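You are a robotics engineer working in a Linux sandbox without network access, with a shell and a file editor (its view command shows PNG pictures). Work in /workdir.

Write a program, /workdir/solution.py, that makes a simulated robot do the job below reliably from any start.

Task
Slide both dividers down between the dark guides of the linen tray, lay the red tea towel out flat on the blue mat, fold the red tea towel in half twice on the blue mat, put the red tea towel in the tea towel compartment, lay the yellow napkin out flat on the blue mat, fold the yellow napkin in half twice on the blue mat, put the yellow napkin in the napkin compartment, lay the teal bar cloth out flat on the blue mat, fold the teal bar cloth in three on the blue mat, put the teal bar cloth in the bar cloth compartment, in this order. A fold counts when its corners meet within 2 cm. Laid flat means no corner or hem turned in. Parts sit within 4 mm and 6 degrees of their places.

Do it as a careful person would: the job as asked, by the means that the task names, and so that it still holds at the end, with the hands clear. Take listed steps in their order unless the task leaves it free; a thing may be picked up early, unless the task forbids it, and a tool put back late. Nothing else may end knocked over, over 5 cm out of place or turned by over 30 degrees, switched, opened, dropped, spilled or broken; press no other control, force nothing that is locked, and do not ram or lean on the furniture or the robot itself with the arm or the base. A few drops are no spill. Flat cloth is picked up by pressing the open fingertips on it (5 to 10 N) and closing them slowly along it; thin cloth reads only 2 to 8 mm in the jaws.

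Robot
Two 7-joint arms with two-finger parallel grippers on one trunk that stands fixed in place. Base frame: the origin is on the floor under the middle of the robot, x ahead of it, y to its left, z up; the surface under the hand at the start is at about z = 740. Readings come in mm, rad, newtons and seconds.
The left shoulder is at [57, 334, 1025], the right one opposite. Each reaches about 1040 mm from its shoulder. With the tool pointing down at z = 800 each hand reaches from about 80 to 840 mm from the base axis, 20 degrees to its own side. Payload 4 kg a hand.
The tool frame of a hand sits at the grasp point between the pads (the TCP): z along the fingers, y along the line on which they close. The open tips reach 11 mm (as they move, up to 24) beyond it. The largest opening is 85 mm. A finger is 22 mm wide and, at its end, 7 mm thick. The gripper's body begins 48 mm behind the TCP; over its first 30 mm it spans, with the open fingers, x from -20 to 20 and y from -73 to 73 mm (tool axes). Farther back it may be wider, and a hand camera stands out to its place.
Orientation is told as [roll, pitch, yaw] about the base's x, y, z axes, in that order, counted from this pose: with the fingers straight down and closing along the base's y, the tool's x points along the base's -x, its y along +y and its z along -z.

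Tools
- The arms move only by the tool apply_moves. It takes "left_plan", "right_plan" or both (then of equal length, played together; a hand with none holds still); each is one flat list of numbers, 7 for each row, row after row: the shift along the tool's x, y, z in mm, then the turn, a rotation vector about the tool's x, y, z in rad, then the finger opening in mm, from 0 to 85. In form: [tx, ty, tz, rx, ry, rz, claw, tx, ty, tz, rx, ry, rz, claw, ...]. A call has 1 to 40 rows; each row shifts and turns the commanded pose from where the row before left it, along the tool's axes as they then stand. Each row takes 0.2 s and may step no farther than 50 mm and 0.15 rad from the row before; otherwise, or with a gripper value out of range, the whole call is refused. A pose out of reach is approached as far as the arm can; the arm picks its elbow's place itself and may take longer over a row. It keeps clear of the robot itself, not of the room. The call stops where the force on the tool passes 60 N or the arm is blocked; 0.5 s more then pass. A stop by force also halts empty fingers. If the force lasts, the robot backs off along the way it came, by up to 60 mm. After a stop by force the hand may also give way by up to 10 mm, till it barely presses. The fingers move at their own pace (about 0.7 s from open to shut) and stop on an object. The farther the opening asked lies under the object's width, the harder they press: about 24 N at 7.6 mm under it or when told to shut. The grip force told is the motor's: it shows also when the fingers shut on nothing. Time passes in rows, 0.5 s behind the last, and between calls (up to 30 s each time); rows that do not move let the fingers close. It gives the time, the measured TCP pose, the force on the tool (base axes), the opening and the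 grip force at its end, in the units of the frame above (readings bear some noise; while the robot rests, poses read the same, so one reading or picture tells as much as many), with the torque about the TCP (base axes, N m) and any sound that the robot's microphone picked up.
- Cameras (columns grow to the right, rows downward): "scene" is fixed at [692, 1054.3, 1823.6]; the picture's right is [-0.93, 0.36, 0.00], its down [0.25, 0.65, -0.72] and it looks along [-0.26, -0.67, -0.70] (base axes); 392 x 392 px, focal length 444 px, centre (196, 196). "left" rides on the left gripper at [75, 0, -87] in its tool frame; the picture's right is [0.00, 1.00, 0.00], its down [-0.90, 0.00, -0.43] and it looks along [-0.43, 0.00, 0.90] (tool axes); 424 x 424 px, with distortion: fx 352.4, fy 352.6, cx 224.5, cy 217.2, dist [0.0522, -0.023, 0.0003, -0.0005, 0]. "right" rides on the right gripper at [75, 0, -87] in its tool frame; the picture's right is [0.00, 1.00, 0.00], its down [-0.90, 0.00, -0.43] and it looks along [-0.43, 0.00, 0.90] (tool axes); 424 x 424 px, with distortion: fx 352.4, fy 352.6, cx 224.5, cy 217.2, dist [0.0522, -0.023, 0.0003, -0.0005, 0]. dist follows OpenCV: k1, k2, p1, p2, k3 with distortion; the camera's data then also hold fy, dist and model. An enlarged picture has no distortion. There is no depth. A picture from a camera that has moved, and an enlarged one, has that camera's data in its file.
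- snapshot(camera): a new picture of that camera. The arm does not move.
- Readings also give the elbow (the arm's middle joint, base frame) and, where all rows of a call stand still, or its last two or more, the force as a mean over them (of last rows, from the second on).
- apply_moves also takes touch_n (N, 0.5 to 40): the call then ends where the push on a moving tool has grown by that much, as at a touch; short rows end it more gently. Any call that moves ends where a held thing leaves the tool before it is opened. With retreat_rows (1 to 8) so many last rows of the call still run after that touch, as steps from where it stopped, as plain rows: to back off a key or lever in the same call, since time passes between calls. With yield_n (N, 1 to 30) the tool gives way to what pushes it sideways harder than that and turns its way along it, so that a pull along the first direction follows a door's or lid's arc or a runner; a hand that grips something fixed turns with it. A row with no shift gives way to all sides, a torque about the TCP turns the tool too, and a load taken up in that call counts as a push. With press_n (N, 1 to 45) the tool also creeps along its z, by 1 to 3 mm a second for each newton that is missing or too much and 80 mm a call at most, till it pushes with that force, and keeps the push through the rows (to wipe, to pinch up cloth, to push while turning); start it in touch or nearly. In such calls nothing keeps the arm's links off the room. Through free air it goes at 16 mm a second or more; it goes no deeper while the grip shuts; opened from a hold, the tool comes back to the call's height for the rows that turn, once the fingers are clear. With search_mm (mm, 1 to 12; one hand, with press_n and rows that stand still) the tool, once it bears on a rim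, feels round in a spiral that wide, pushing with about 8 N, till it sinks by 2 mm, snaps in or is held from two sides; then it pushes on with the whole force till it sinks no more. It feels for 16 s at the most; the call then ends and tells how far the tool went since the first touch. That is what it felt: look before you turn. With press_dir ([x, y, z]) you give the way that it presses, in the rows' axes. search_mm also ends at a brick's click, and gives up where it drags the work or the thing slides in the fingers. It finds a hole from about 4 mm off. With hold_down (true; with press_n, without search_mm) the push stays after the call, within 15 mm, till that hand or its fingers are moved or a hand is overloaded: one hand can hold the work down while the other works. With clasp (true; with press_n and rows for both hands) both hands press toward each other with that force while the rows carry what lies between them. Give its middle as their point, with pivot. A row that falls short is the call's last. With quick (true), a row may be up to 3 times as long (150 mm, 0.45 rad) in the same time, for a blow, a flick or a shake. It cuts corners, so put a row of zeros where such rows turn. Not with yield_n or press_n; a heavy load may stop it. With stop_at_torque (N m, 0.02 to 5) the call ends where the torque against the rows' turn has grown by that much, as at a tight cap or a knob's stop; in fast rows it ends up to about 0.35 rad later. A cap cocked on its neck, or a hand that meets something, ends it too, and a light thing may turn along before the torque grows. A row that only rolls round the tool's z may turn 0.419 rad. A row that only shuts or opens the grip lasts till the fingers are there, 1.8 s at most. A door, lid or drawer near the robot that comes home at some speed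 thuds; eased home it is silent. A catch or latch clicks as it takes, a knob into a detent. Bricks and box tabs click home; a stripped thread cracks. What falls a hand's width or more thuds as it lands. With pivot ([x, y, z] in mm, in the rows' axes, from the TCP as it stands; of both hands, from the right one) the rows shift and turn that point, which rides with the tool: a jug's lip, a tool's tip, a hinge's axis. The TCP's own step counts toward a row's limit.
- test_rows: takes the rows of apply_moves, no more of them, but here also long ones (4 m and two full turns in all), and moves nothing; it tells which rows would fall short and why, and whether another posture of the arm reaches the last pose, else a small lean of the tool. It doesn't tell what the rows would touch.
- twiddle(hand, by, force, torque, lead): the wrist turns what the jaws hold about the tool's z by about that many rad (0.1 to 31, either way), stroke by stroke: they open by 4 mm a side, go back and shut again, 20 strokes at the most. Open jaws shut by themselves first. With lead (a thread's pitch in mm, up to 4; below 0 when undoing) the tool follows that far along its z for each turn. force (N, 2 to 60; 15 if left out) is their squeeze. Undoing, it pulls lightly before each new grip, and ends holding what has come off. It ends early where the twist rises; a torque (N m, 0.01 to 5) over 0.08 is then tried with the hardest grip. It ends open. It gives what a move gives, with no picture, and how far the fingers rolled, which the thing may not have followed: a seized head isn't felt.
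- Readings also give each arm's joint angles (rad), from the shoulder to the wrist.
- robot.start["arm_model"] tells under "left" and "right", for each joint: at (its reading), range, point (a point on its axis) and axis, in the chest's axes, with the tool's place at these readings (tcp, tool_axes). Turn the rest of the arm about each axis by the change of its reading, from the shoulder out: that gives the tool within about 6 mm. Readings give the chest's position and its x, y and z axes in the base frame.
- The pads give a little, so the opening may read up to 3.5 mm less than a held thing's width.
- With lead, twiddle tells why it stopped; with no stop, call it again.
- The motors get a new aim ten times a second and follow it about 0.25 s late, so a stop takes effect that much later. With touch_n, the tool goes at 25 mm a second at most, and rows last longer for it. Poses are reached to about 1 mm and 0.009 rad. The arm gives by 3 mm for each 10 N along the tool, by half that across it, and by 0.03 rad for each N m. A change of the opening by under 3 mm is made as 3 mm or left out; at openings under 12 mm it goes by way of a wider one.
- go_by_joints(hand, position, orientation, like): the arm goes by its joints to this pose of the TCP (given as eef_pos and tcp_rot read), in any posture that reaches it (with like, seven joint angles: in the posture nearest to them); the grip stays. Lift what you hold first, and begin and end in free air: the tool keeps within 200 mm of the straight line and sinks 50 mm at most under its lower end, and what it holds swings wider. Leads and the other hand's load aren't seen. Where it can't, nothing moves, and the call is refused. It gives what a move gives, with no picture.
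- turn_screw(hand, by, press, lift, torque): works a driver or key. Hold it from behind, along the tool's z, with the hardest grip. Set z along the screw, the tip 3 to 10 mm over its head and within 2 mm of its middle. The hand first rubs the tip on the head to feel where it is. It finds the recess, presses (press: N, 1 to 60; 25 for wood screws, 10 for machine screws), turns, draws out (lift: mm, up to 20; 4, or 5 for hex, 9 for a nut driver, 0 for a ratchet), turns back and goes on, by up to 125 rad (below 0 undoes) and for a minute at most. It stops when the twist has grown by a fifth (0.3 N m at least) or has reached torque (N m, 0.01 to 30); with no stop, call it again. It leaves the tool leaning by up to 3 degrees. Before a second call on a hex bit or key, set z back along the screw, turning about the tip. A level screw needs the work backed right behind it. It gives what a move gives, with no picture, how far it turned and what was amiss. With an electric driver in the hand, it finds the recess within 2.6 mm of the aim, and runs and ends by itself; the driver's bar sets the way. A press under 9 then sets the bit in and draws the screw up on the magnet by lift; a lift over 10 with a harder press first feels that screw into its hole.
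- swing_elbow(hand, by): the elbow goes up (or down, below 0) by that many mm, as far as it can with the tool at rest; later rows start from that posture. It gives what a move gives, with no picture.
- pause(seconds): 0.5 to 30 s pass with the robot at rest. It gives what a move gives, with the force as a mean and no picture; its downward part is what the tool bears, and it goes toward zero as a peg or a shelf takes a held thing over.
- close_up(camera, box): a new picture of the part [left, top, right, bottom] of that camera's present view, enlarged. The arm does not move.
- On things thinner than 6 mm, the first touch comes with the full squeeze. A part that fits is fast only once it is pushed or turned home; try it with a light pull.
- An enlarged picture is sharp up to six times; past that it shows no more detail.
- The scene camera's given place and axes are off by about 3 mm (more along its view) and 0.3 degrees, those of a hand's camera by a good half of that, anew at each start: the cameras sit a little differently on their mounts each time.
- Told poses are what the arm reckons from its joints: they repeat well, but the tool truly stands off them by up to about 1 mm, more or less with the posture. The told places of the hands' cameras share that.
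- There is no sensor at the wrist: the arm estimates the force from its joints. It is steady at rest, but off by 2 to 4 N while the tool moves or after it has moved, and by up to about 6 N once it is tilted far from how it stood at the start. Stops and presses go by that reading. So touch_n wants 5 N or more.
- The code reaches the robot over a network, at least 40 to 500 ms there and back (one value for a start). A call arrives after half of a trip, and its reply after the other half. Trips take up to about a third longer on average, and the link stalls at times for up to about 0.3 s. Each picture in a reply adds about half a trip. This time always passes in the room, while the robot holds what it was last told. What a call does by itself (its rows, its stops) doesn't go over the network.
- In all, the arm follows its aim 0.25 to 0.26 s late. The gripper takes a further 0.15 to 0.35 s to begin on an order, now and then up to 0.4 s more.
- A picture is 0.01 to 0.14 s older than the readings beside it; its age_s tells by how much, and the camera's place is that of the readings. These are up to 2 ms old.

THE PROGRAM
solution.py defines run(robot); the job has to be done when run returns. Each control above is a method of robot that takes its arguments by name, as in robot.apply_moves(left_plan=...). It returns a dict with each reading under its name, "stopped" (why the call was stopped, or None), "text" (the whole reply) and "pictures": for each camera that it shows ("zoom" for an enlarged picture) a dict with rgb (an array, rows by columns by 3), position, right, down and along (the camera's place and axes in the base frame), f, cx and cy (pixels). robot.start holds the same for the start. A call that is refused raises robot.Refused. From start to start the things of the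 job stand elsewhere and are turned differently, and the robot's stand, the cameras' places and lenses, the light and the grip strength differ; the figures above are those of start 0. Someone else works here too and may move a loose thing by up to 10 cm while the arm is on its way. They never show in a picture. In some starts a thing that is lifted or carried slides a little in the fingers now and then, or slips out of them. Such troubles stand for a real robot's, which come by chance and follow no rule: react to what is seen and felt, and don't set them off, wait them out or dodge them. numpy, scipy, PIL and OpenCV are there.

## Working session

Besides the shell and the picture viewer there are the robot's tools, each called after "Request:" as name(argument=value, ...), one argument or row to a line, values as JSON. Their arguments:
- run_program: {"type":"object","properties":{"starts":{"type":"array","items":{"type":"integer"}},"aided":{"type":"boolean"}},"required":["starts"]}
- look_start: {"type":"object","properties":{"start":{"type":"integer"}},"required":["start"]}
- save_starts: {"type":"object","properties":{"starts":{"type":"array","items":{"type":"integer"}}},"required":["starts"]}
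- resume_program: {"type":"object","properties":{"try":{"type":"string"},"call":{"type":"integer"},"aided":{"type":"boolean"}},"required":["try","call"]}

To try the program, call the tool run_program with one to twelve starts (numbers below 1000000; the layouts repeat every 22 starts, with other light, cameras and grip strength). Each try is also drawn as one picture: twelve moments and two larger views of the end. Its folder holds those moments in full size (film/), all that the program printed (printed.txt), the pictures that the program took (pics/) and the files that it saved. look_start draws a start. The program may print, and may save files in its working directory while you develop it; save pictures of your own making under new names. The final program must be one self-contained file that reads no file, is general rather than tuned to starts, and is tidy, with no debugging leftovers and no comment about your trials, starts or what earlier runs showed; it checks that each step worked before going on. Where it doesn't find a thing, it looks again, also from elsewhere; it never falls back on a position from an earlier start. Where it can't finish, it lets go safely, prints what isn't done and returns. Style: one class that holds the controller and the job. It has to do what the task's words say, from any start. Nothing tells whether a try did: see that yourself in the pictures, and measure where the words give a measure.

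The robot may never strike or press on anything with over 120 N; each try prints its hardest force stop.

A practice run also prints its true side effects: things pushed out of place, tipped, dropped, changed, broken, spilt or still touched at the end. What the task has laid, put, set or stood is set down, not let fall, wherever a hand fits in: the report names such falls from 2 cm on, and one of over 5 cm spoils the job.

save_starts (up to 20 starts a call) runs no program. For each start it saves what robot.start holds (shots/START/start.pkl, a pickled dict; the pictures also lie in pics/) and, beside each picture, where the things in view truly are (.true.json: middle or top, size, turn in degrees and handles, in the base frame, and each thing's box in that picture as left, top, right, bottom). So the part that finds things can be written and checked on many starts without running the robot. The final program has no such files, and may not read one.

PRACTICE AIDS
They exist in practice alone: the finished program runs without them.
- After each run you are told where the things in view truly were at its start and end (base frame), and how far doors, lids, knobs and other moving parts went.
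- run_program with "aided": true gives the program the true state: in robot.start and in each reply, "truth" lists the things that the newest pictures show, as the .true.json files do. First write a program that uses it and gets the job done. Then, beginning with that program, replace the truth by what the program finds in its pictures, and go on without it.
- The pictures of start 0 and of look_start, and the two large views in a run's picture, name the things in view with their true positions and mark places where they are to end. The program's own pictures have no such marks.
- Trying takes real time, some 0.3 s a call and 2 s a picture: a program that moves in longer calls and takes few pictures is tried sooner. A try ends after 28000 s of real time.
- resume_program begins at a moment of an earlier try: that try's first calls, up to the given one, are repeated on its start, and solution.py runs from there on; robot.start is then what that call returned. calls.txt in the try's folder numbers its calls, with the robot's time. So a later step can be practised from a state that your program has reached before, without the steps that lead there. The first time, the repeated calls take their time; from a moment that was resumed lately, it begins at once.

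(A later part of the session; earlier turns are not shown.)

View /workdir/dev/v.png

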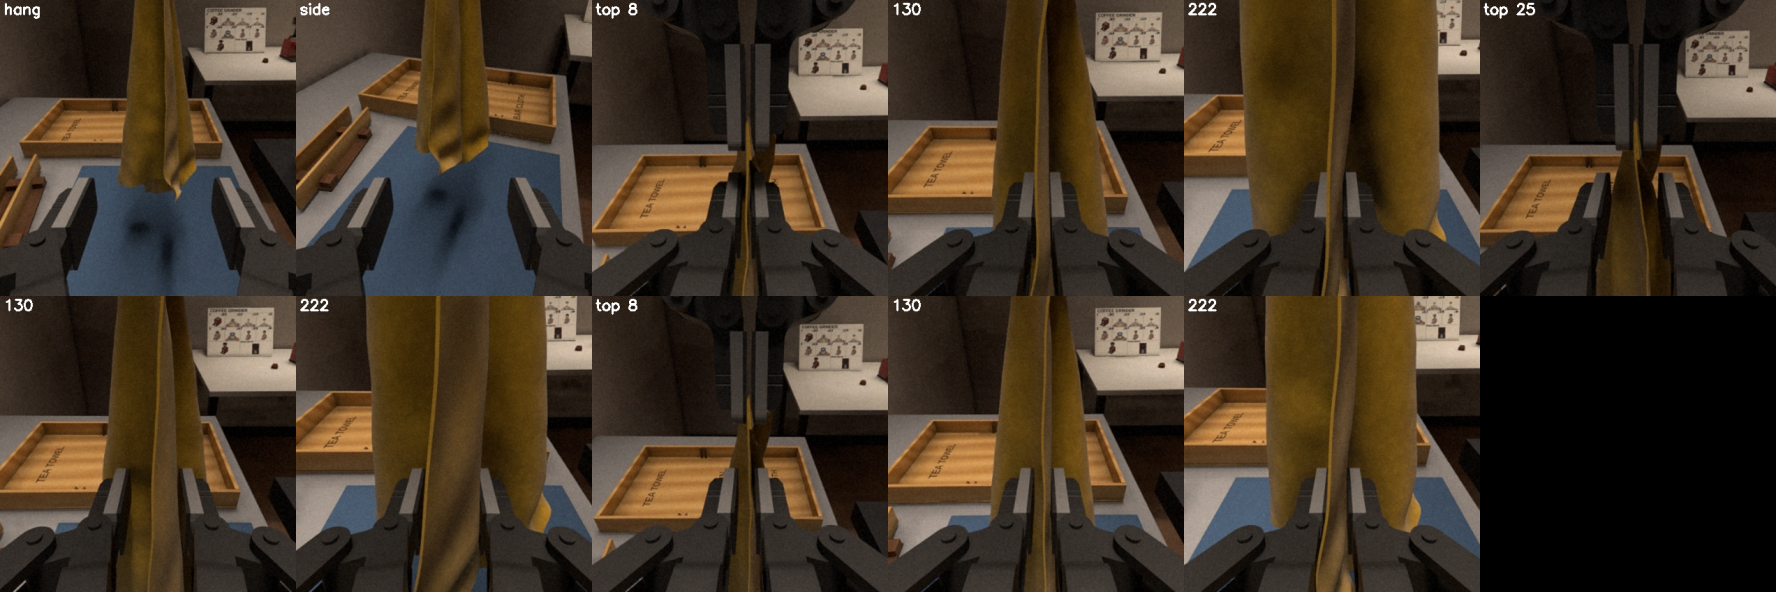

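```bash
cd /workdir; wc -l dev/*.py; cat dev/build.sh
```

```text
   128 dev/base.py
    10 dev/corners.py
   128 dev/dbg.py
    17 dev/fit_true.py
  1379 dev/job.py
   655 dev/job_v1.py
   378 dev/p1_head.py
   297 dev/p2_core.py
   274 dev/p3_tray.py
   290 dev/p4_cloth.py
   140 dev/p5_fold.py
     4 dev/peeks.py
     6 dev/rows.py
    18 dev/sheet.py
    32 dev/show.py
    24 dev/t1.py
    15 dev/t2.py
    17 dev/t3.py
    94 dev/vis.py
  3906 total
#!/bin/bash
cd /workdir/dev && cat p[0-9]_*.py > job.py && python3 -c "import job"
```

```bash
cd /workdir; cat dev/p1_head.py dev/p2_core.py
```

```text
"""Fit the dividers into the linen tray, then spread, fold and put away three cloths.

Lengths are in mm and angles in rad, in the base frame.  A pose is the vector
[x, y, z, yaw, lean_x, lean_y]: the place of the shut fingertips, the turn about the vertical
(not wrapped, as the wrist cannot pass its stop) and the way in which the wrist leans over.
"""
import itertools

import cv2
import numpy as np
from scipy import ndimage, optimize
from scipy.spatial.transform import Rotation

HANDS = ("left", "right")
SIDE = {"left": 1, "right": -1}
OTHER = {"left": "right", "right": "left"}
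SHOULDER = {"left": np.array([58., 334., 1025.]), "right": np.array([58., -334., 1025.])}
UPPER_ARM, FOREARM, HAND = 421.0, 314.0, 334.0
REACH = (270.0, 715.0)      # shoulder to wrist, with a margin
TIP = 24.5                  # shut fingertips beyond the TCP
DOWN = np.diag([-1., 1., -1.])
AHEAD, LEFTWARD = np.eye(2)
OUTWARD = 1.5 * np.pi       # yaw (times SIDE) with the camera on the hand's own side
# Balls that cover a hand: x, y, z from the fingertips along the tool's axes, and the radius.
HAND_BALLS = np.array([[0, 24, -10, 14], [0, -24, -10, 14], [0, 36, -50, 20], [0, -36, -50, 20], [0, 40, -85, 28],
                       [0, -40, -85, 28], [0, 0, -120, 55], [62, 0, -130, 35], [40, 20, -190, 38], [40, -20, -190, 38],
                       [0, 0, -190, 52], [0, 0, -255, 50], [0, 0, -HAND, 55]], float)
ARM_RADII = np.r_[HAND_BALLS[:, 3], [55.] * 4]

MAT_SIZE = np.array([360., 480.])
MAT_TINT = np.array([-0.27, 0.245])
TRAY = np.array([493., 296., 48.])
DIVIDER = np.array([277., 6., 40.])
SLOTS = (60.5, -120.5)      # along the tray, from its middle
CLOTHS = {
    "red": dict(name="red tea towel", size=(412., 273.), compartment=151.),
    "yellow": dict(name="yellow napkin", size=(275., 275.), compartment=-30.),
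    "teal": dict(name="teal bar cloth", size=(247., 247.), compartment=-181.),
}


class Stuck(Exception):
    """A step could not be done."""


# ---------------------------------------------------------------------- geometry

def unit(v):
    v = np.asarray(v, float)
    return v / max(np.linalg.norm(v), 1e-9)


def cross(a, b):
    return a[..., 0] * b[..., 1] - a[..., 1] * b[..., 0]


def normal(v):
    return np.array([-v[1], v[0]])


def heading(angle):
    return np.array([np.cos(angle), np.sin(angle)])


def bearing(v):
    return np.arctan2(v[1], v[0])


def wrapped(angle, period=2 * np.pi):
    return (angle + period / 2) % period - period / 2


def pose_at(xy, z, yaw, lean=(0., 0.)):
    return np.array([xy[0], xy[1], z, yaw, lean[0], lean[1]], float)


def at_height(pose, z):
    return pose_at(pose, z, pose[3], pose[4:])


def shifted(pose, by):
    return pose + np.r_[by, np.zeros(6 - len(by))]


def axes_of(pose):
    c, s = np.cos(pose[3]), np.sin(pose[3])
    return cv2.Rodrigues(np.array([-pose[5], pose[4], 0.]))[0] @ np.array([[-c, -s, 0], [-s, c, 0], [0, 0, -1.]])


def wrist_of(hand, pose):
    """The wrist's place as seen from the shoulder."""
    return pose[:3] - HAND * axes_of(pose)[:, 2] - SHOULDER[hand]


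def wrist_room(hand, pose):
    """How far the hand may still turn before the last joint meets its stop."""
    turn = SIDE[hand] * (pose[3] - bearing(wrist_of(hand, pose)))
    return min(turn, 2 * np.pi - turn)


def yaws_across(hand, xy, across):
    """The yaws at which a hand's fingers close along a direction, the one with most room first."""
    middle = bearing(np.asarray(xy) - SHOULDER[hand][:2]) + SIDE[hand] * np.pi
    best = middle + wrapped(bearing(across) - np.pi / 2 - middle, np.pi)
    return best, best - np.copysign(np.pi, best - middle)


def arm_of(hand, pose):
    """The middles of the balls that cover an arm, and by how many mm the pose overtaxes it."""
    axes = axes_of(pose)
    balls = pose[:3] + HAND_BALLS[:, :3] @ axes.T
    span = np.linalg.norm(balls[-1] - SHOULDER[hand])
    toward = (balls[-1] - SHOULDER[hand]) / span
    along = min((span ** 2 + UPPER_ARM ** 2 - FOREARM ** 2) / (2 * span), UPPER_ARM)
    elbow = SHOULDER[hand] + along * toward + np.sqrt(UPPER_ARM ** 2 - along ** 2) * unit([0, 0, 1] - toward[2] * toward)
    bend = np.arccos(np.clip(unit(balls[-1] - elbow) @ axes[:, 2], -1, 1))
    forearm = balls[-1] + np.outer([0.25, 0.5, 0.75, 1], elbow - balls[-1])
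    return np.vstack([balls, forearm]), [REACH[0] - span, span - REACH[1], 200 * (bend - 1.92)]


def gap_between(first, second):
    return (np.linalg.norm(first[:, None] - second, axis=2) - ARM_RADII[:, None] - ARM_RADII).min()


def faults(poses, gap=12.0):
    """By how many mm poses are out of reach, or bring the two arms too close together."""
    arms = [arm_of(hand, pose) for hand, pose in poses.items()]
    excess = [value for _, strains in arms for value in strains]
    if len(arms) == 2:
        excess.append(gap - gap_between(arms[0][0], arms[1][0]))
    return np.maximum(excess, 0)


def tip_rise(opening):
    """How far the fingertips draw back as they open."""
    return 57 * (1 - np.sqrt(1 - (opening / 114 - 0.1) ** 2))


def eased(poses, rocking=1.0):
    """The poses, leaning as little as frees them of faults, and the cost of it (inf if nothing does).

    `rocking` weighs a lean that lifts one fingertip above the other."""
    def leaning(x):
        return {hand: pose + np.r_[0, 0, 0, 0, a * heading(pose[3]) + b / rocking * normal(heading(pose[3]))]
                for (hand, pose), (a, b) in zip(poses.items(), x.reshape(-1, 2))}

    x = np.zeros(2 * len(poses))
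    if faults(poses).max() > 0:
        x = optimize.least_squares(lambda x: np.r_[x, faults(leaning(x)) / 2], x, max_nfev=25, xtol=1e-3, ftol=1e-3).x
    leant = leaning(x)
    room = min(wrist_room(hand, pose) for hand, pose in leant.items())
    if faults(leant).max() > 4 or room < 0.05 or np.abs(x).max() > (0.42 if rocking > 10 else 0.9):
        return leant, np.inf
    return leant, x @ x + max(0, 0.4 - room)


def eased_way(stations):
    """Ease each (poses, rocking) of a way; gives the poses and the summed cost."""
    way, total = [], 0.0
    for poses, rocking in stations:
        poses, cost = eased(poses, rocking)
        way.append(poses)
        total += cost * (4 if rocking > 10 else 1)
        if total == np.inf:
            break
    return way, total


def best_way(drafts, tries=4):
    """Of drafts (stations, price), the eased way that costs least, and its cost."""
    rough = [price + sum(faults(poses).sum() for poses, _ in stations[::2] + stations[-1:]) / 400 for stations, price in drafts]
    best = None, np.inf
    for index in np.argsort(rough):
        stations, price = drafts[index]
        if tries and price < best[1] - 0.05 and min(wrist_room(h, p) for poses, _ in stations for h, p in poses.items()) > 0:
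            way, cost = eased_way(stations)
            best = min(best, (way, cost + price), key=lambda option: option[1])
            tries -= 1
    return best


# ---------------------------------------------------------------------- pictures

def project(pic, points):
    """Pixels of points in the base frame."""
    d = np.asarray(points, float) - pic["position"]
    depth = np.maximum(d @ pic["along"], 1.0)
    x, y = d @ pic["right"] / depth, d @ pic["down"] / depth
    if "dist" in pic:
        k1, k2, p1, p2, k3 = pic["dist"]
        r2 = np.minimum(x * x + y * y, 1.5)
        gain = 1 + r2 * (k1 + r2 * (k2 + r2 * k3))
        x, y = x * gain + 2 * p1 * x * y + p2 * (r2 + 2 * x * x), y * gain + p1 * (r2 + 2 * y * y) + 2 * p2 * x * y
    return np.stack([pic["cx"] + pic["f"] * x, pic["cy"] + pic.get("fy", pic["f"]) * y], -1)


def sample(pic, xy, z):
    """Tint and brightness at a 2-D array of places on a level, and where these are in view."""
    pixels = project(pic, np.dstack([xy, np.broadcast_to(z, xy.shape[:2])])).astype(np.float32) - 0.5
    seen = cv2.remap(pic["clear"], pixels, None, cv2.INTER_NEAREST) > 0
    return cv2.remap(pic["tint"], pixels, None, cv2.INTER_LINEAR), seen


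def grid(middle, half, step=1.0):
    spans = [m + np.arange(-h, h, step) for m, h in zip(middle, np.broadcast_to(half, 2))]
    return np.dstack(np.meshgrid(*spans, indexing="ij"))


def tint_of(rgb):
    """Log red/green and log blue/green, counted from the table's grey, and log brightness."""
    level = np.log(cv2.GaussianBlur(rgb.astype(np.float32), (0, 0), 0.7) + 4)
    tint = level[..., [0, 2]] - level[..., 1:2]
    lit = tint[level[..., 1] > np.log(35)]
    grey = np.array([0.07, -0.06])
    for spread in (0.13, 0.06, 0.04):
        near = np.concatenate([t[np.abs(t - grey).max(1) < spread] for t in (lit, lit - MAT_TINT)])
        if len(near) > 500:
            grey = np.median(near, 0)
    return np.dstack([tint - grey, level[..., 1]]).astype(np.float32)


def colour_masks(tint, colour):
    """Where a colour may be, and where it surely is."""
    red, blue = tint[..., 0], tint[..., 1]
    if colour == "blue":
        near = np.abs(tint[..., :2] - MAT_TINT).max(-1)
        return near < 0.12, near < 0.05
    if colour == "bamboo":
        maybe = (blue < -0.22) & (red < -0.85 * blue) & (red > -0.33 * blue)
        return maybe, maybe & (blue > -0.7)
    if colour == "teal":
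        return (red < -0.2) & (blue < 0.02 - 0.25 * red) & (blue > -0.2), (red < -0.45) & (np.abs(blue) < 0.15)
    if colour == "yellow":
        return (blue < -0.2) & (red > 0.02) & (red < -0.75 * blue), (blue < -0.8) & (red < -0.4 * blue) & (red > 0)
    maybe = (blue > -0.16 - 0.15 * red) & (blue < -0.045 + 0.35 * np.maximum(red - 0.03, 0)) & (red > -0.02)
    return maybe, (red > 0.6) & (blue > -0.25)


def distance_to(mask):
    return cv2.distanceTransform((~mask).astype(np.uint8), cv2.DIST_L2, 5)


def main_part(mask, votes):
    """The joined part of a mask that holds most of the votes, with its holes filled."""
    labels, count = ndimage.label(mask)
    return ndimage.binary_fill_holes(labels == 1 + np.bincount(labels[votes], minlength=count + 2)[1:].argmax())


def patch_of(pic, colour, places, z):
    """The main patch of a colour on a grid of places (None without one), and the grid's seen part."""
    tint, seen = sample(pic, places, z)
    maybe, sure = colour_masks(tint, colour)
    step = np.linalg.norm(places[1, 0] - places[0, 0])
    kernel = np.ones((3, 3), np.uint8)
    sure &= seen
    maybe &= seen & (distance_to(sure) * step < 24)
    maybe = cv2.morphologyEx(cv2.morphologyEx(maybe.astype(np.uint8), cv2.MORPH_OPEN, kernel), cv2.MORPH_CLOSE, kernel)
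    patch = main_part(maybe, sure)
    return (patch if (patch & sure).sum() * step ** 2 > 300 else None), seen


def outline_of(mask, places):
    """A patch's outline, anticlockwise, at steps of 1 mm."""
    contour = max(cv2.findContours(mask.astype(np.uint8), cv2.RETR_EXTERNAL, cv2.CHAIN_APPROX_NONE)[0], key=len)[:, 0]
    points = ndimage.gaussian_filter1d(places[contour[:, 1], contour[:, 0]], 1.0, axis=0, mode="wrap")
    if cross(points, np.roll(points, -1, 0)).sum() < 0:
        points = points[::-1]
    points = np.vstack([points, points[:1]])
    run = np.r_[0, np.cumsum(np.linalg.norm(np.diff(points, axis=0), axis=1))]
    steps = np.arange(0, run[-1], 1.0)
    return np.c_[np.interp(steps, run, points[:, 0]), np.interp(steps, run, points[:, 1])]


def corners_of(outline):
    """The outline's pointed places, each with its angle and the smooth runs that leave it."""
    count = len(outline)
    before, after = outline - np.roll(outline, 10, 0), np.roll(outline, -10, 0) - outline
    turn = np.arctan2(cross(before, after), (before * after).sum(1))
    corners = []
    for index in np.flatnonzero((turn > 0.6) & (turn == ndimage.maximum_filter1d(turn, 21, mode="wrap"))):
        lines, runs = [], []
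        for way in (1, -1):
            edge = outline[(index + way * np.arange(max(40, min(400, count // 2)))) % count]
            middle = edge[4:22].mean(0)
            along = np.linalg.svd(edge[4:22] - middle)[2][0]
            lines.append((middle, along * np.sign(along @ (edge[21] - edge[4]))))
            course = np.unwrap(bearing((edge[14:] - edge[4:-10]).T))
            kinks = np.flatnonzero((np.abs(course[10:] - course[:-10]) > 0.4) | (np.abs(course[10:] - course[5]) > 0.6))
            runs.append(kinks[0] + 19 if len(kinks) else len(edge))
        (first, ahead), (second, back) = lines
        angle = np.arctan2(cross(ahead, back), ahead @ back)
        if not 0.3 < angle < 2.6:
            continue
        tip = first + ahead * cross(second - first, back) / cross(ahead, back)
        gap = np.linalg.norm(outline[(index + np.arange(-6, 7)) % count] - tip, axis=1).min()
        corners.append(dict(index=index, tip=tip if gap < 4 else outline[index], angle=angle, gap=gap,
                            inward=unit(ahead + back), runs=runs, height=None))
    return corners


def lifted(pic, xy, z, height):
    """The place at another height on the line of sight to a place."""
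    eye = pic["position"]
    return eye[:2] + (xy - eye[:2]) * (eye[2] - height) / (eye[2] - z)


def quad_of(outline):
    """The four corners, anticlockwise, of the straight-sided figure that fits an outline, and the worst misfit."""
    quad = cv2.boxPoints(cv2.minAreaRect(outline.astype(np.float32))).astype(float)
    if cross(quad[1] - quad[0], quad[2] - quad[1]) < 0:
        quad = quad[::-1]
    for _ in range(2):
        sides = np.roll(quad, -1, 0) - quad
        off = np.array([cross(unit(side), outline - start) for start, side in zip(quad, sides)])
        lines = []
        for k in range(4):
            points = outline[np.abs(off).argmin(0) == k]
            if len(points) < 10:
                return quad, np.inf
            lines.append(cv2.fitLine(points.astype(np.float32), cv2.DIST_L1, 0, 0.01, 0.01).ravel().astype(float))
        quad = np.array([a[2:] + a[:2] * cross(b[2:] - a[2:], b[:2]) / cross(a[:2], b[:2])
                         for a, b in zip(np.roll(lines, 1, 0), lines)])
    return quad, np.abs(off).min(0).max()


# A box is the vector [x, y, z, yaw, pitch, roll].  A view is a camera's place, a level, and the
# points on that level behind the outline of what the camera sees of bamboo.

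def box_axes(box):
    return Rotation.from_euler("ZYX", box[3:]).as_matrix()


def box_corners(box, size):
    return box[:3] + np.array(list(itertools.product((-0.5, 0.5), repeat=3))) * size @ box_axes(box).T


def footprint(box, size):
    return cv2.convexHull(box_corners(box, size)[:, :2].astype(np.float32))[:, 0].astype(float)


def off_box(views, box, size):
    """How far each point of the views lies outside a box's outline."""
    corners, distances = box_corners(box, size), []
    for eye, z, points in views:
        shadow = eye[:2] + (corners[:, :2] - eye[:2]) * (eye[2] - z) / (eye[2] - corners[:, 2:])
        hull = shadow[cv2.convexHull(shadow.astype(np.float32), returnPoints=False)[:, 0]]
        out = -normal((np.roll(hull, -1, 0) - hull).T)
        out /= np.linalg.norm(out, axis=0)
        distances.append((points @ out - (hull * out.T).sum(1)).max(1))
< truncated lines 350-409 >
...     return np.array(self.reading.get(hand + "_mean force", self.reading[hand + "_force"]))

    def width(self, hand):
        return self.reading[hand + "_gripper_width"]

    def play(self, path, grips=None, **options):
        """Play a list of poses for one or both hands, one row each.  True if it was played to its end."""
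        for first in range(0, len(path), 40):
            plans = {}
            for hand in path[0]:
                rows, last = [], self.pose(hand)
                for number, poses in enumerate(path[first:first + 40], first):
                    axes, then = axes_of(last), axes_of(poses[hand])
                    shift = poses[hand][:3] - TIP * then[:, 2] - last[:3] + TIP * axes[:, 2]
                    if grips is not None:
                        self.grip[hand] = np.broadcast_to(grips, len(path))[number]
                    rows += [*axes.T @ shift, *Rotation.from_matrix(axes.T @ then).as_rotvec(), self.grip[hand]]
                    last = poses[hand]
                plans[hand + "_plan"] = [float(value) for value in rows]
            self.reading = self.robot.apply_moves(**plans, **options)
            if self.reading["stopped"] or "out of reach" in self.reading["text"]:
                return False
        return True

    def path_through(self, stations, step=44.0):
        """Evenly paced rows from where the hands are, straight from station to station."""
        path = [self.poses(stations[0])]
        for station in stations:
            last = path[-1]
            changes = [station[hand] - last[hand] for hand in station]
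            count = int(np.ceil(max(max(np.linalg.norm(c[:3]) / step, np.linalg.norm(c[3:]) / 0.135, 1) for c in changes)))
            path += [{hand: last[hand] + (station[hand] - last[hand]) * (k + 1) / count for hand in station} for k in range(count)]
        return path[1:]

    def move(self, *stations, grip=None, step=44.0, **options):
        return self.play(self.path_through(stations, step), grip, **options)

    def nudge(self, hands, by, **options):
        return self.move({hand: shifted(self.pose(hand), by) for hand in hands}, **options)

    def set_fingers(self, hands, *openings, **options):
        self.play([self.poses(hands)] * len(openings), openings, **options)

    def rest_pose(self, hand):
        return pose_at((400, SIDE[hand] * 400 + SIDE[hand] * max(0, SIDE[hand] * self.mat[1])), self.level + 300, SIDE[hand] * OUTWARD)

    def route(self, goals):
        """Rows to the goals, clear of the table's things and of each other; a hand with no goal makes way."""
        safe = self.level + 95
        now = self.poses()
        rest = {hand: self.rest_pose(hand) for hand in HANDS}
        raised = {hand: at_height(pose, max(pose[2], safe)) for hand, pose in now.items()}

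        def parted(poses):
            apart = 30 * unit(poses["left"][:2] - poses["right"][:2]) + [0, 110]
            return {hand: shifted(pose, SIDE[hand] * apart) for hand, pose in poses.items()}

        options = []
        for end in [dict(raised, **goals), dict(rest, **goals)] if len(goals) == 1 else [goals]:
            over = {hand: at_height(pose, max(pose[2], safe)) for hand, pose in end.items()}
            for detour in ([], [parted(raised)], [parted(over)], [parted(raised), parted(over)], [parted(raised), rest, parted(over)]):
                stations = [raised] + detour + [over, end]
                kept = [s for s, last in zip(stations, [now] + stations) if max(np.abs(s[h] - last[h]).max() for h in HANDS) > 0.01]
                path = self.path_through(kept or [now])
                excess = np.array([faults(poses, 45) for poses in path])
                risk = (excess[:, -1] ** 2).sum() / 150 + np.maximum(excess[:, :-1] - 15, 0).sum() / 30
                options.append((risk + len(path), path))
                if risk < 1:
                    break
        return min(options, key=lambda option: option[0])[1]

    def travel(self, goals, grip=None):
        """Take the hands to their goals, by way of their rest poses if need be.  True once they are there."""
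        if grip is not None:
            self.grip.update(dict.fromkeys(goals, grip))
        for again in (False, True):
            if again:
                self.nudge(HANDS, [0, 0, 20])
                for hand in HANDS:
                    self.move({hand: shifted(self.pose(hand), [0, SIDE[hand] * 120])})
                self.move({hand: self.rest_pose(hand) for hand in HANDS})
            path = self.route(goals)
            if not self.play(path) and not self.reading["stopped"]:
                self.move(path[-1])
            if all(np.linalg.norm(self.pose(hand)[:3] - goal[:3]) < 5 for hand, goal in goals.items()):
                return True
        return False

    def take_posture(self, hand):
        """Bring an arm to its own side, elbow up, with the wrist well clear of its stops."""
        pose = self.rest_pose(hand)
        self.reading = self.robot.go_by_joints(hand=hand, position=(pose[:3] + [0, 0, TIP]).tolist(),
                                               orientation=[0., 0., wrapped(pose[3])], like=[-0.2, 0.2, 0., 1.55, 0., 1.4, -1.57])

    # ------------------------------------------------------------------ seeing

    def develop(self, pic, camera):
        """A picture with its tints, its part that no finger hides, and its camera's true place."""
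        pic = dict(pic, camera=camera, tint=tint_of(pic["rgb"]), clear=np.ones(pic["rgb"].shape[:2], np.uint8))
        pic["clear"][[0, -1]] = pic["clear"][:, [0, -1]] = 0
        if camera in HANDS:
            pose = self.pose(camera)
            for way in (1, -1):
                pad = self.width(camera) / 2 - 2
                finger = [(x, way * y, z) for x in (-14, 14) for y, z in ((pad, 0), (pad + 16, 0), (pad, -45), (pad + 45, -50))]
                pixels = project(pic, pose[:3] + np.array(finger) @ axes_of(pose).T)
                cv2.fillConvexPoly(pic["clear"], cv2.convexHull(np.round(pixels).astype(np.int32)), 0)
            pic = self.remounted(pic, self.mount[camera])
        return pic

    @staticmethod
    def remounted(pic, error):
        axes = np.array([pic["right"], pic["down"], pic["along"]]).T
        right, down, along = (axes @ Rotation.from_rotvec(error[3:] / 1000).as_matrix()).T
        return dict(pic, position=pic["position"] + axes @ error[:3], right=right, down=down, along=along)

    def picture(self, camera):
        return self.develop(self.robot.snapshot(camera=camera)["pictures"][camera], camera)

    def view_poses(self, hands, middle, apart=130.0, height=330.0):
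        """Poses high over a place, from which each camera looks in from its hand's own side."""
        return eased({hand: pose_at(middle + [0, SIDE[hand] * apart], self.level + height, SIDE[hand] * OUTWARD) for hand in hands})[0]

    def mat_rim(self, pic, reach):
        """Points of the mat's rim in a picture, as lines of sight in the camera's axes, and their sides."""
        sights, sides = [], []
        across = np.arange(-reach, reach + 0.1, 0.25)
        for side in range(4):
            out = heading(self.mat_turn + side * np.pi / 2)
            depth, length = MAT_SIZE[side % 2] / 2, MAT_SIZE[1 - side % 2] / 2
            feet = self.mat + depth * out + np.arange(10 - length, length - 9, 8)[:, None] * normal(out)
            tint, seen = sample(pic, feet[:, None] + across[:, None] * out, self.level)
            blue = tint[..., :2] @ MAT_TINT / (MAT_TINT @ MAT_TINT)
            odd = np.abs(cross(tint[..., :2], unit(MAT_TINT))).max(1)
            inner, outer = blue[:, :8].mean(1), blue[:, -8:].mean(1)
            good = seen.all(1) & (np.abs(inner - 1) < 0.2) & (np.abs(outer) < 0.2) & (odd < 0.08)
            share = (blue > (inner * 0.55 + outer * 0.45)[:, None]).mean(1)
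            rim = feet[good] + (2 * share[good, None] - 1) * reach * out
            rays = np.c_[rim, np.full(len(rim), self.level)] - pic["position"]
            sights.append(rays @ np.array([pic["right"], pic["down"], pic["along"]]).T)
            sides += [side] * len(rim)
        return np.vstack(sights), np.array(sides, int)

    def fit_mat(self, pics):
        """Fit the mat's place, and how each hand's camera sits on its mount, to the mat's rim."""
        for reach in (14, 5):
            rims = [self.mat_rim(self.remounted(pic, self.mount[pic["camera"]]), reach) for pic in pics]

            def misfit(x):
                errors = [x[3:4] / 3, x[4:] / np.tile([0.5] * 3 + [0.8] * 3, 2)]
                for pic, (sights, sides) in zip(pics, rims):
                    cam = self.remounted(pic, x[4:].reshape(2, 6)[HANDS.index(pic["camera"])])
                    rays = sights @ np.array([cam["right"], cam["down"], cam["along"]])
                    out = heading(x[2] / 1000 + sides * np.pi / 2).T
                    from_outside = out @ (cam["position"][:2] - x[:2]) > MAT_SIZE[sides % 2] / 2
                    drop = self.level - 2 * from_outside - cam["position"][2]
                    points = cam["position"][:2] + rays[:, :2] * (drop / rays[:, 2])[:, None]
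                    blur = x[3] * drop / 400
                    errors.append((((points - x[:2]) * out).sum(1) - MAT_SIZE[sides % 2] / 2 - blur) / 1.5)
                return np.concatenate(errors)

            if len(set(np.concatenate([sides for _, sides in rims]))) < 3:
                return False
            guess = np.r_[self.mat, self.mat_turn * 1000, 0, self.mount["left"], self.mount["right"]]
            x = optimize.least_squares(misfit, guess, loss="soft_l1").x
            self.mat, self.mat_turn = x[:2], x[2] / 1000
            self.mount = dict(zip(HANDS, x[4:].reshape(2, 6)))
        return True

    def feel_level(self):
        """Learn the mat's height by setting both hands' fingertips on it."""
        poses = {hand: pose_at(self.mat + [0, SIDE[hand] * 90], self.level + 25, SIDE[hand] * OUTWARD) for hand in HANDS}
        self.travel(poses, 20)
        self.set_fingers(HANDS, *[20] * 14, press_n=8)
        pressed = [self.pose(hand)[2] for hand in HANDS if self.force(hand)[2] > 5]
        if pressed:
            self.level = min(pressed) + 0.5

    def find_mat(self):
        """Find the mat, and use its rim to learn how the hands' cameras really sit."""
        places = grid((500, 0), (400, 800), 2.0)
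        pics = [self.picture(camera) for camera in ("scene",) + HANDS]
        for _ in range(4):
            patches = [patch_of(pic, "blue", places, self.level)[0] for pic in pics]
            blue = np.any([np.zeros(places.shape[:2], bool)] + [p for p in patches if p is not None], 0)
            if blue.any():
                middle, size, turn = cv2.minAreaRect(places[blue].astype(np.float32))
                self.mat, self.mat_turn = np.array(middle), wrapped(np.radians(turn), np.pi / 2)
                if np.abs(np.sort(size) - MAT_SIZE).max() < 25:
                    break
            self.travel(self.view_poses(HANDS, self.mat))
            pics = [self.picture(hand) for hand in HANDS]
        else:
            raise Stuck("the blue mat is not to be seen")
        self.feel_level()
        pics = []
        for x, y, height, yaw in ((130, 215, 105, 1.5), (40, 130, 285, 1.0), (-110, 225, 105, 0.5), (-40, 170, 285, 1.5)):
            poses = {hand: pose_at(self.mat + [x, SIDE[hand] * y], self.level + height, SIDE[hand] * yaw * np.pi) for hand in HANDS}
            self.travel(eased(poses)[0], 85)
            pics += [self.picture(hand) for hand in HANDS]
        if not self.fit_mat(pics):
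            raise Stuck("the rim of the blue mat is not to be seen")

    def on_mat(self, points, margin=0.0):
        along = heading(self.mat_turn)
        return (np.abs((points - self.mat) @ np.c_[along, normal(along)]) < MAT_SIZE / 2 + margin).all(-1)

    def shape_in(self, pics, colour, middle):
        """A cloth's outline and corners where all the pictures agree on it, or None."""
        places = grid(middle, 300)
        views = [(pic, *patch_of(pic, colour, places, self.level + 2)) for pic in pics]
        views = [view for view in views if view[1] is not None]
        if not views:
            return None
        seen = np.any([seen for _, _, seen in views], 0)
        mask = seen & np.all([patch | ~ndimage.binary_erosion(seen, iterations=3) for _, patch, seen in views], 0)
        mask &= np.any([patch for _, patch, _ in views], 0)
        if mask.sum() < 1000:
            return None
        mask = main_part(mask, mask)
        seen[[0, -1]] = seen[:, [0, -1]] = False
        outline = outline_of(mask, places)
        shape = dict(outline=outline, corners=corners_of(outline), area=mask.sum(), middle=places[mask].mean(0),
                     whole=not (mask & ndimage.binary_dilation(~seen, iterations=4)).any())
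        if len(views) == 2:
            self.gauge_heights(shape["corners"], [(pic, corners_of(outline_of(patch, places))) for pic, patch, _ in views])
        return shape

    def gauge_heights(self, corners, views):
        """Give a height to each corner that both views show."""
        heights = np.arange(-4, 45, 0.5)
        for corner in corners:
            rays = []
            for pic, twins in views:
                twins = [t for t in twins if t["inward"] @ corner["inward"] > 0.7 and np.linalg.norm(t["tip"] - corner["tip"]) < 25]
                if twins:
                    tip = min((t["tip"] for t in twins), key=lambda tip: np.linalg.norm(tip - corner["tip"]))
                    rays.append(lifted(pic, tip, self.level + 2, self.level + heights[:, None]))
            if len(rays) == 2:
                apart = np.linalg.norm(rays[0] - rays[1], axis=1)
                if apart.min() < 5:
                    corner["height"] = heights[apart.argmin()]

    def sightings(self, spotted):
        """Rough places of a thing: by the scene camera, then by looking the table over."""
        places = grid((560, self.mat[1]), (360, 680), 3.0)
        for spot in [None] + list(itertools.product((620, 380), (-60, 330, -400, 120, 560))):
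            camera = "scene" if spot is None else HANDS[int(self.mat[1] + spot[1] < 0)]
            if spot is not None:
                self.travel(self.view_poses([camera], np.array([spot[0], self.mat[1] + spot[1]]), 40), 85)
            mask = spotted(self.picture(camera), places)
            if mask is not None:
                yield places[mask].mean(0)

    def look_at_mat(self, colour):
        """The shape of a cloth that lies on the mat, from both hands' cameras; None if it is not there."""
        middle = self.mat
        for _ in range(2):
            self.travel(self.view_poses(HANDS, middle), 85)
            shape = self.shape_in([self.picture(hand) for hand in HANDS], colour, middle)
            if shape is None or not self.on_mat(shape["middle"]):
                return None
            if shape["whole"]:
                break
            middle = shape["middle"]
        return shape
```

```bash
cd /workdir; sed -n 345,378p dev/p1_head.py; sed -n 1,35p dev/p2_core.py
```

```text
        shadow = eye[:2] + (corners[:, :2] - eye[:2]) * (eye[2] - z) / (eye[2] - corners[:, 2:])
        hull = shadow[cv2.convexHull(shadow.astype(np.float32), returnPoints=False)[:, 0]]
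        out = -normal((np.roll(hull, -1, 0) - hull).T)
        out /= np.linalg.norm(out, axis=0)
        distances.append((points @ out - (hull * out.T).sum(1)).max(1))
    return np.concatenate(distances)


def fit_box(views, box, size, free, scales):
    """The box that fits the views best when its `free` entries may change, with ever less regard for strays."""
    box, units = box.copy(), np.array([1, 1, 1, 0.007, 0.007, 0.05])[free]

    def misfit(x):
        trial = box.copy()
        trial[free] += x * units
        return np.r_[off_box(views, trial, size), 0.05 * x]

    for scale in scales:
        box[free] += units * optimize.least_squares(misfit, np.zeros(len(free)), loss="arctan", f_scale=scale, max_nfev=15, ftol=1e-4).x
    return box


def view_of(pic, mask, seen, places, z):
    contours = cv2.findContours(mask.astype(np.uint8), cv2.RETR_EXTERNAL, cv2.CHAIN_APPROX_NONE)[0]
    columns, rows = np.vstack([np.zeros((0, 1, 2), int), *contours])[::3, 0].T
    inside = ndimage.binary_erosion(seen, iterations=4)[rows, columns]
    return pic["position"], z, places[rows[inside], columns[inside]]


def without(views, dropped):
    parts = np.split(dropped, np.cumsum([len(points) for _, _, points in views])[:-1])
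    return [(eye, z, points[~part]) for (eye, z, points), part in zip(views, parts)]


class LinenJob:
    def __init__(self, robot):
        self.robot = robot
        self.reading = robot.start
        self.grip = {hand: 85.0 for hand in HANDS}
        self.mount = {hand: np.zeros(6) for hand in HANDS}
        self.mat = np.array([440., 0.])
        self.mat_turn = 0.0
        self.level = 742.0
        self.tray = None
        self.obstacles = []
        self.pinched = []
        self.random = np.random.default_rng(0)

    # ------------------------------------------------------------------ moving

    def pose(self, hand):
        axes = Rotation.from_euler("xyz", self.reading[hand + "_tcp_rot"]).as_matrix() @ DOWN
        up = -axes[:, 2]
        pose = pose_at(self.reading[hand + "_eef_pos"], 0, 0, unit(up[:2]) * np.arctan2(np.hypot(*up[:2]), up[2]))
        pose[:3] = self.reading[hand + "_eef_pos"] - TIP * up
        closing = DOWN @ axes_of(pose).T @ axes[:, 1]
        by_joint = bearing(wrist_of(hand, pose)) + SIDE[hand] * (np.pi - self.reading[hand + "_joint angles"][6])
        pose[3] = by_joint + wrapped(bearing(closing) - np.pi / 2 - by_joint)
        return pose

    def poses(self, hands=HANDS):
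        return {hand: self.pose(hand) for hand in hands}

    def force(self, hand):
        return np.array(self.reading.get(hand + "_mean force", self.reading[hand + "_force"]))

    def width(self, hand):
        return self.reading[hand + "_gripper_width"]
```

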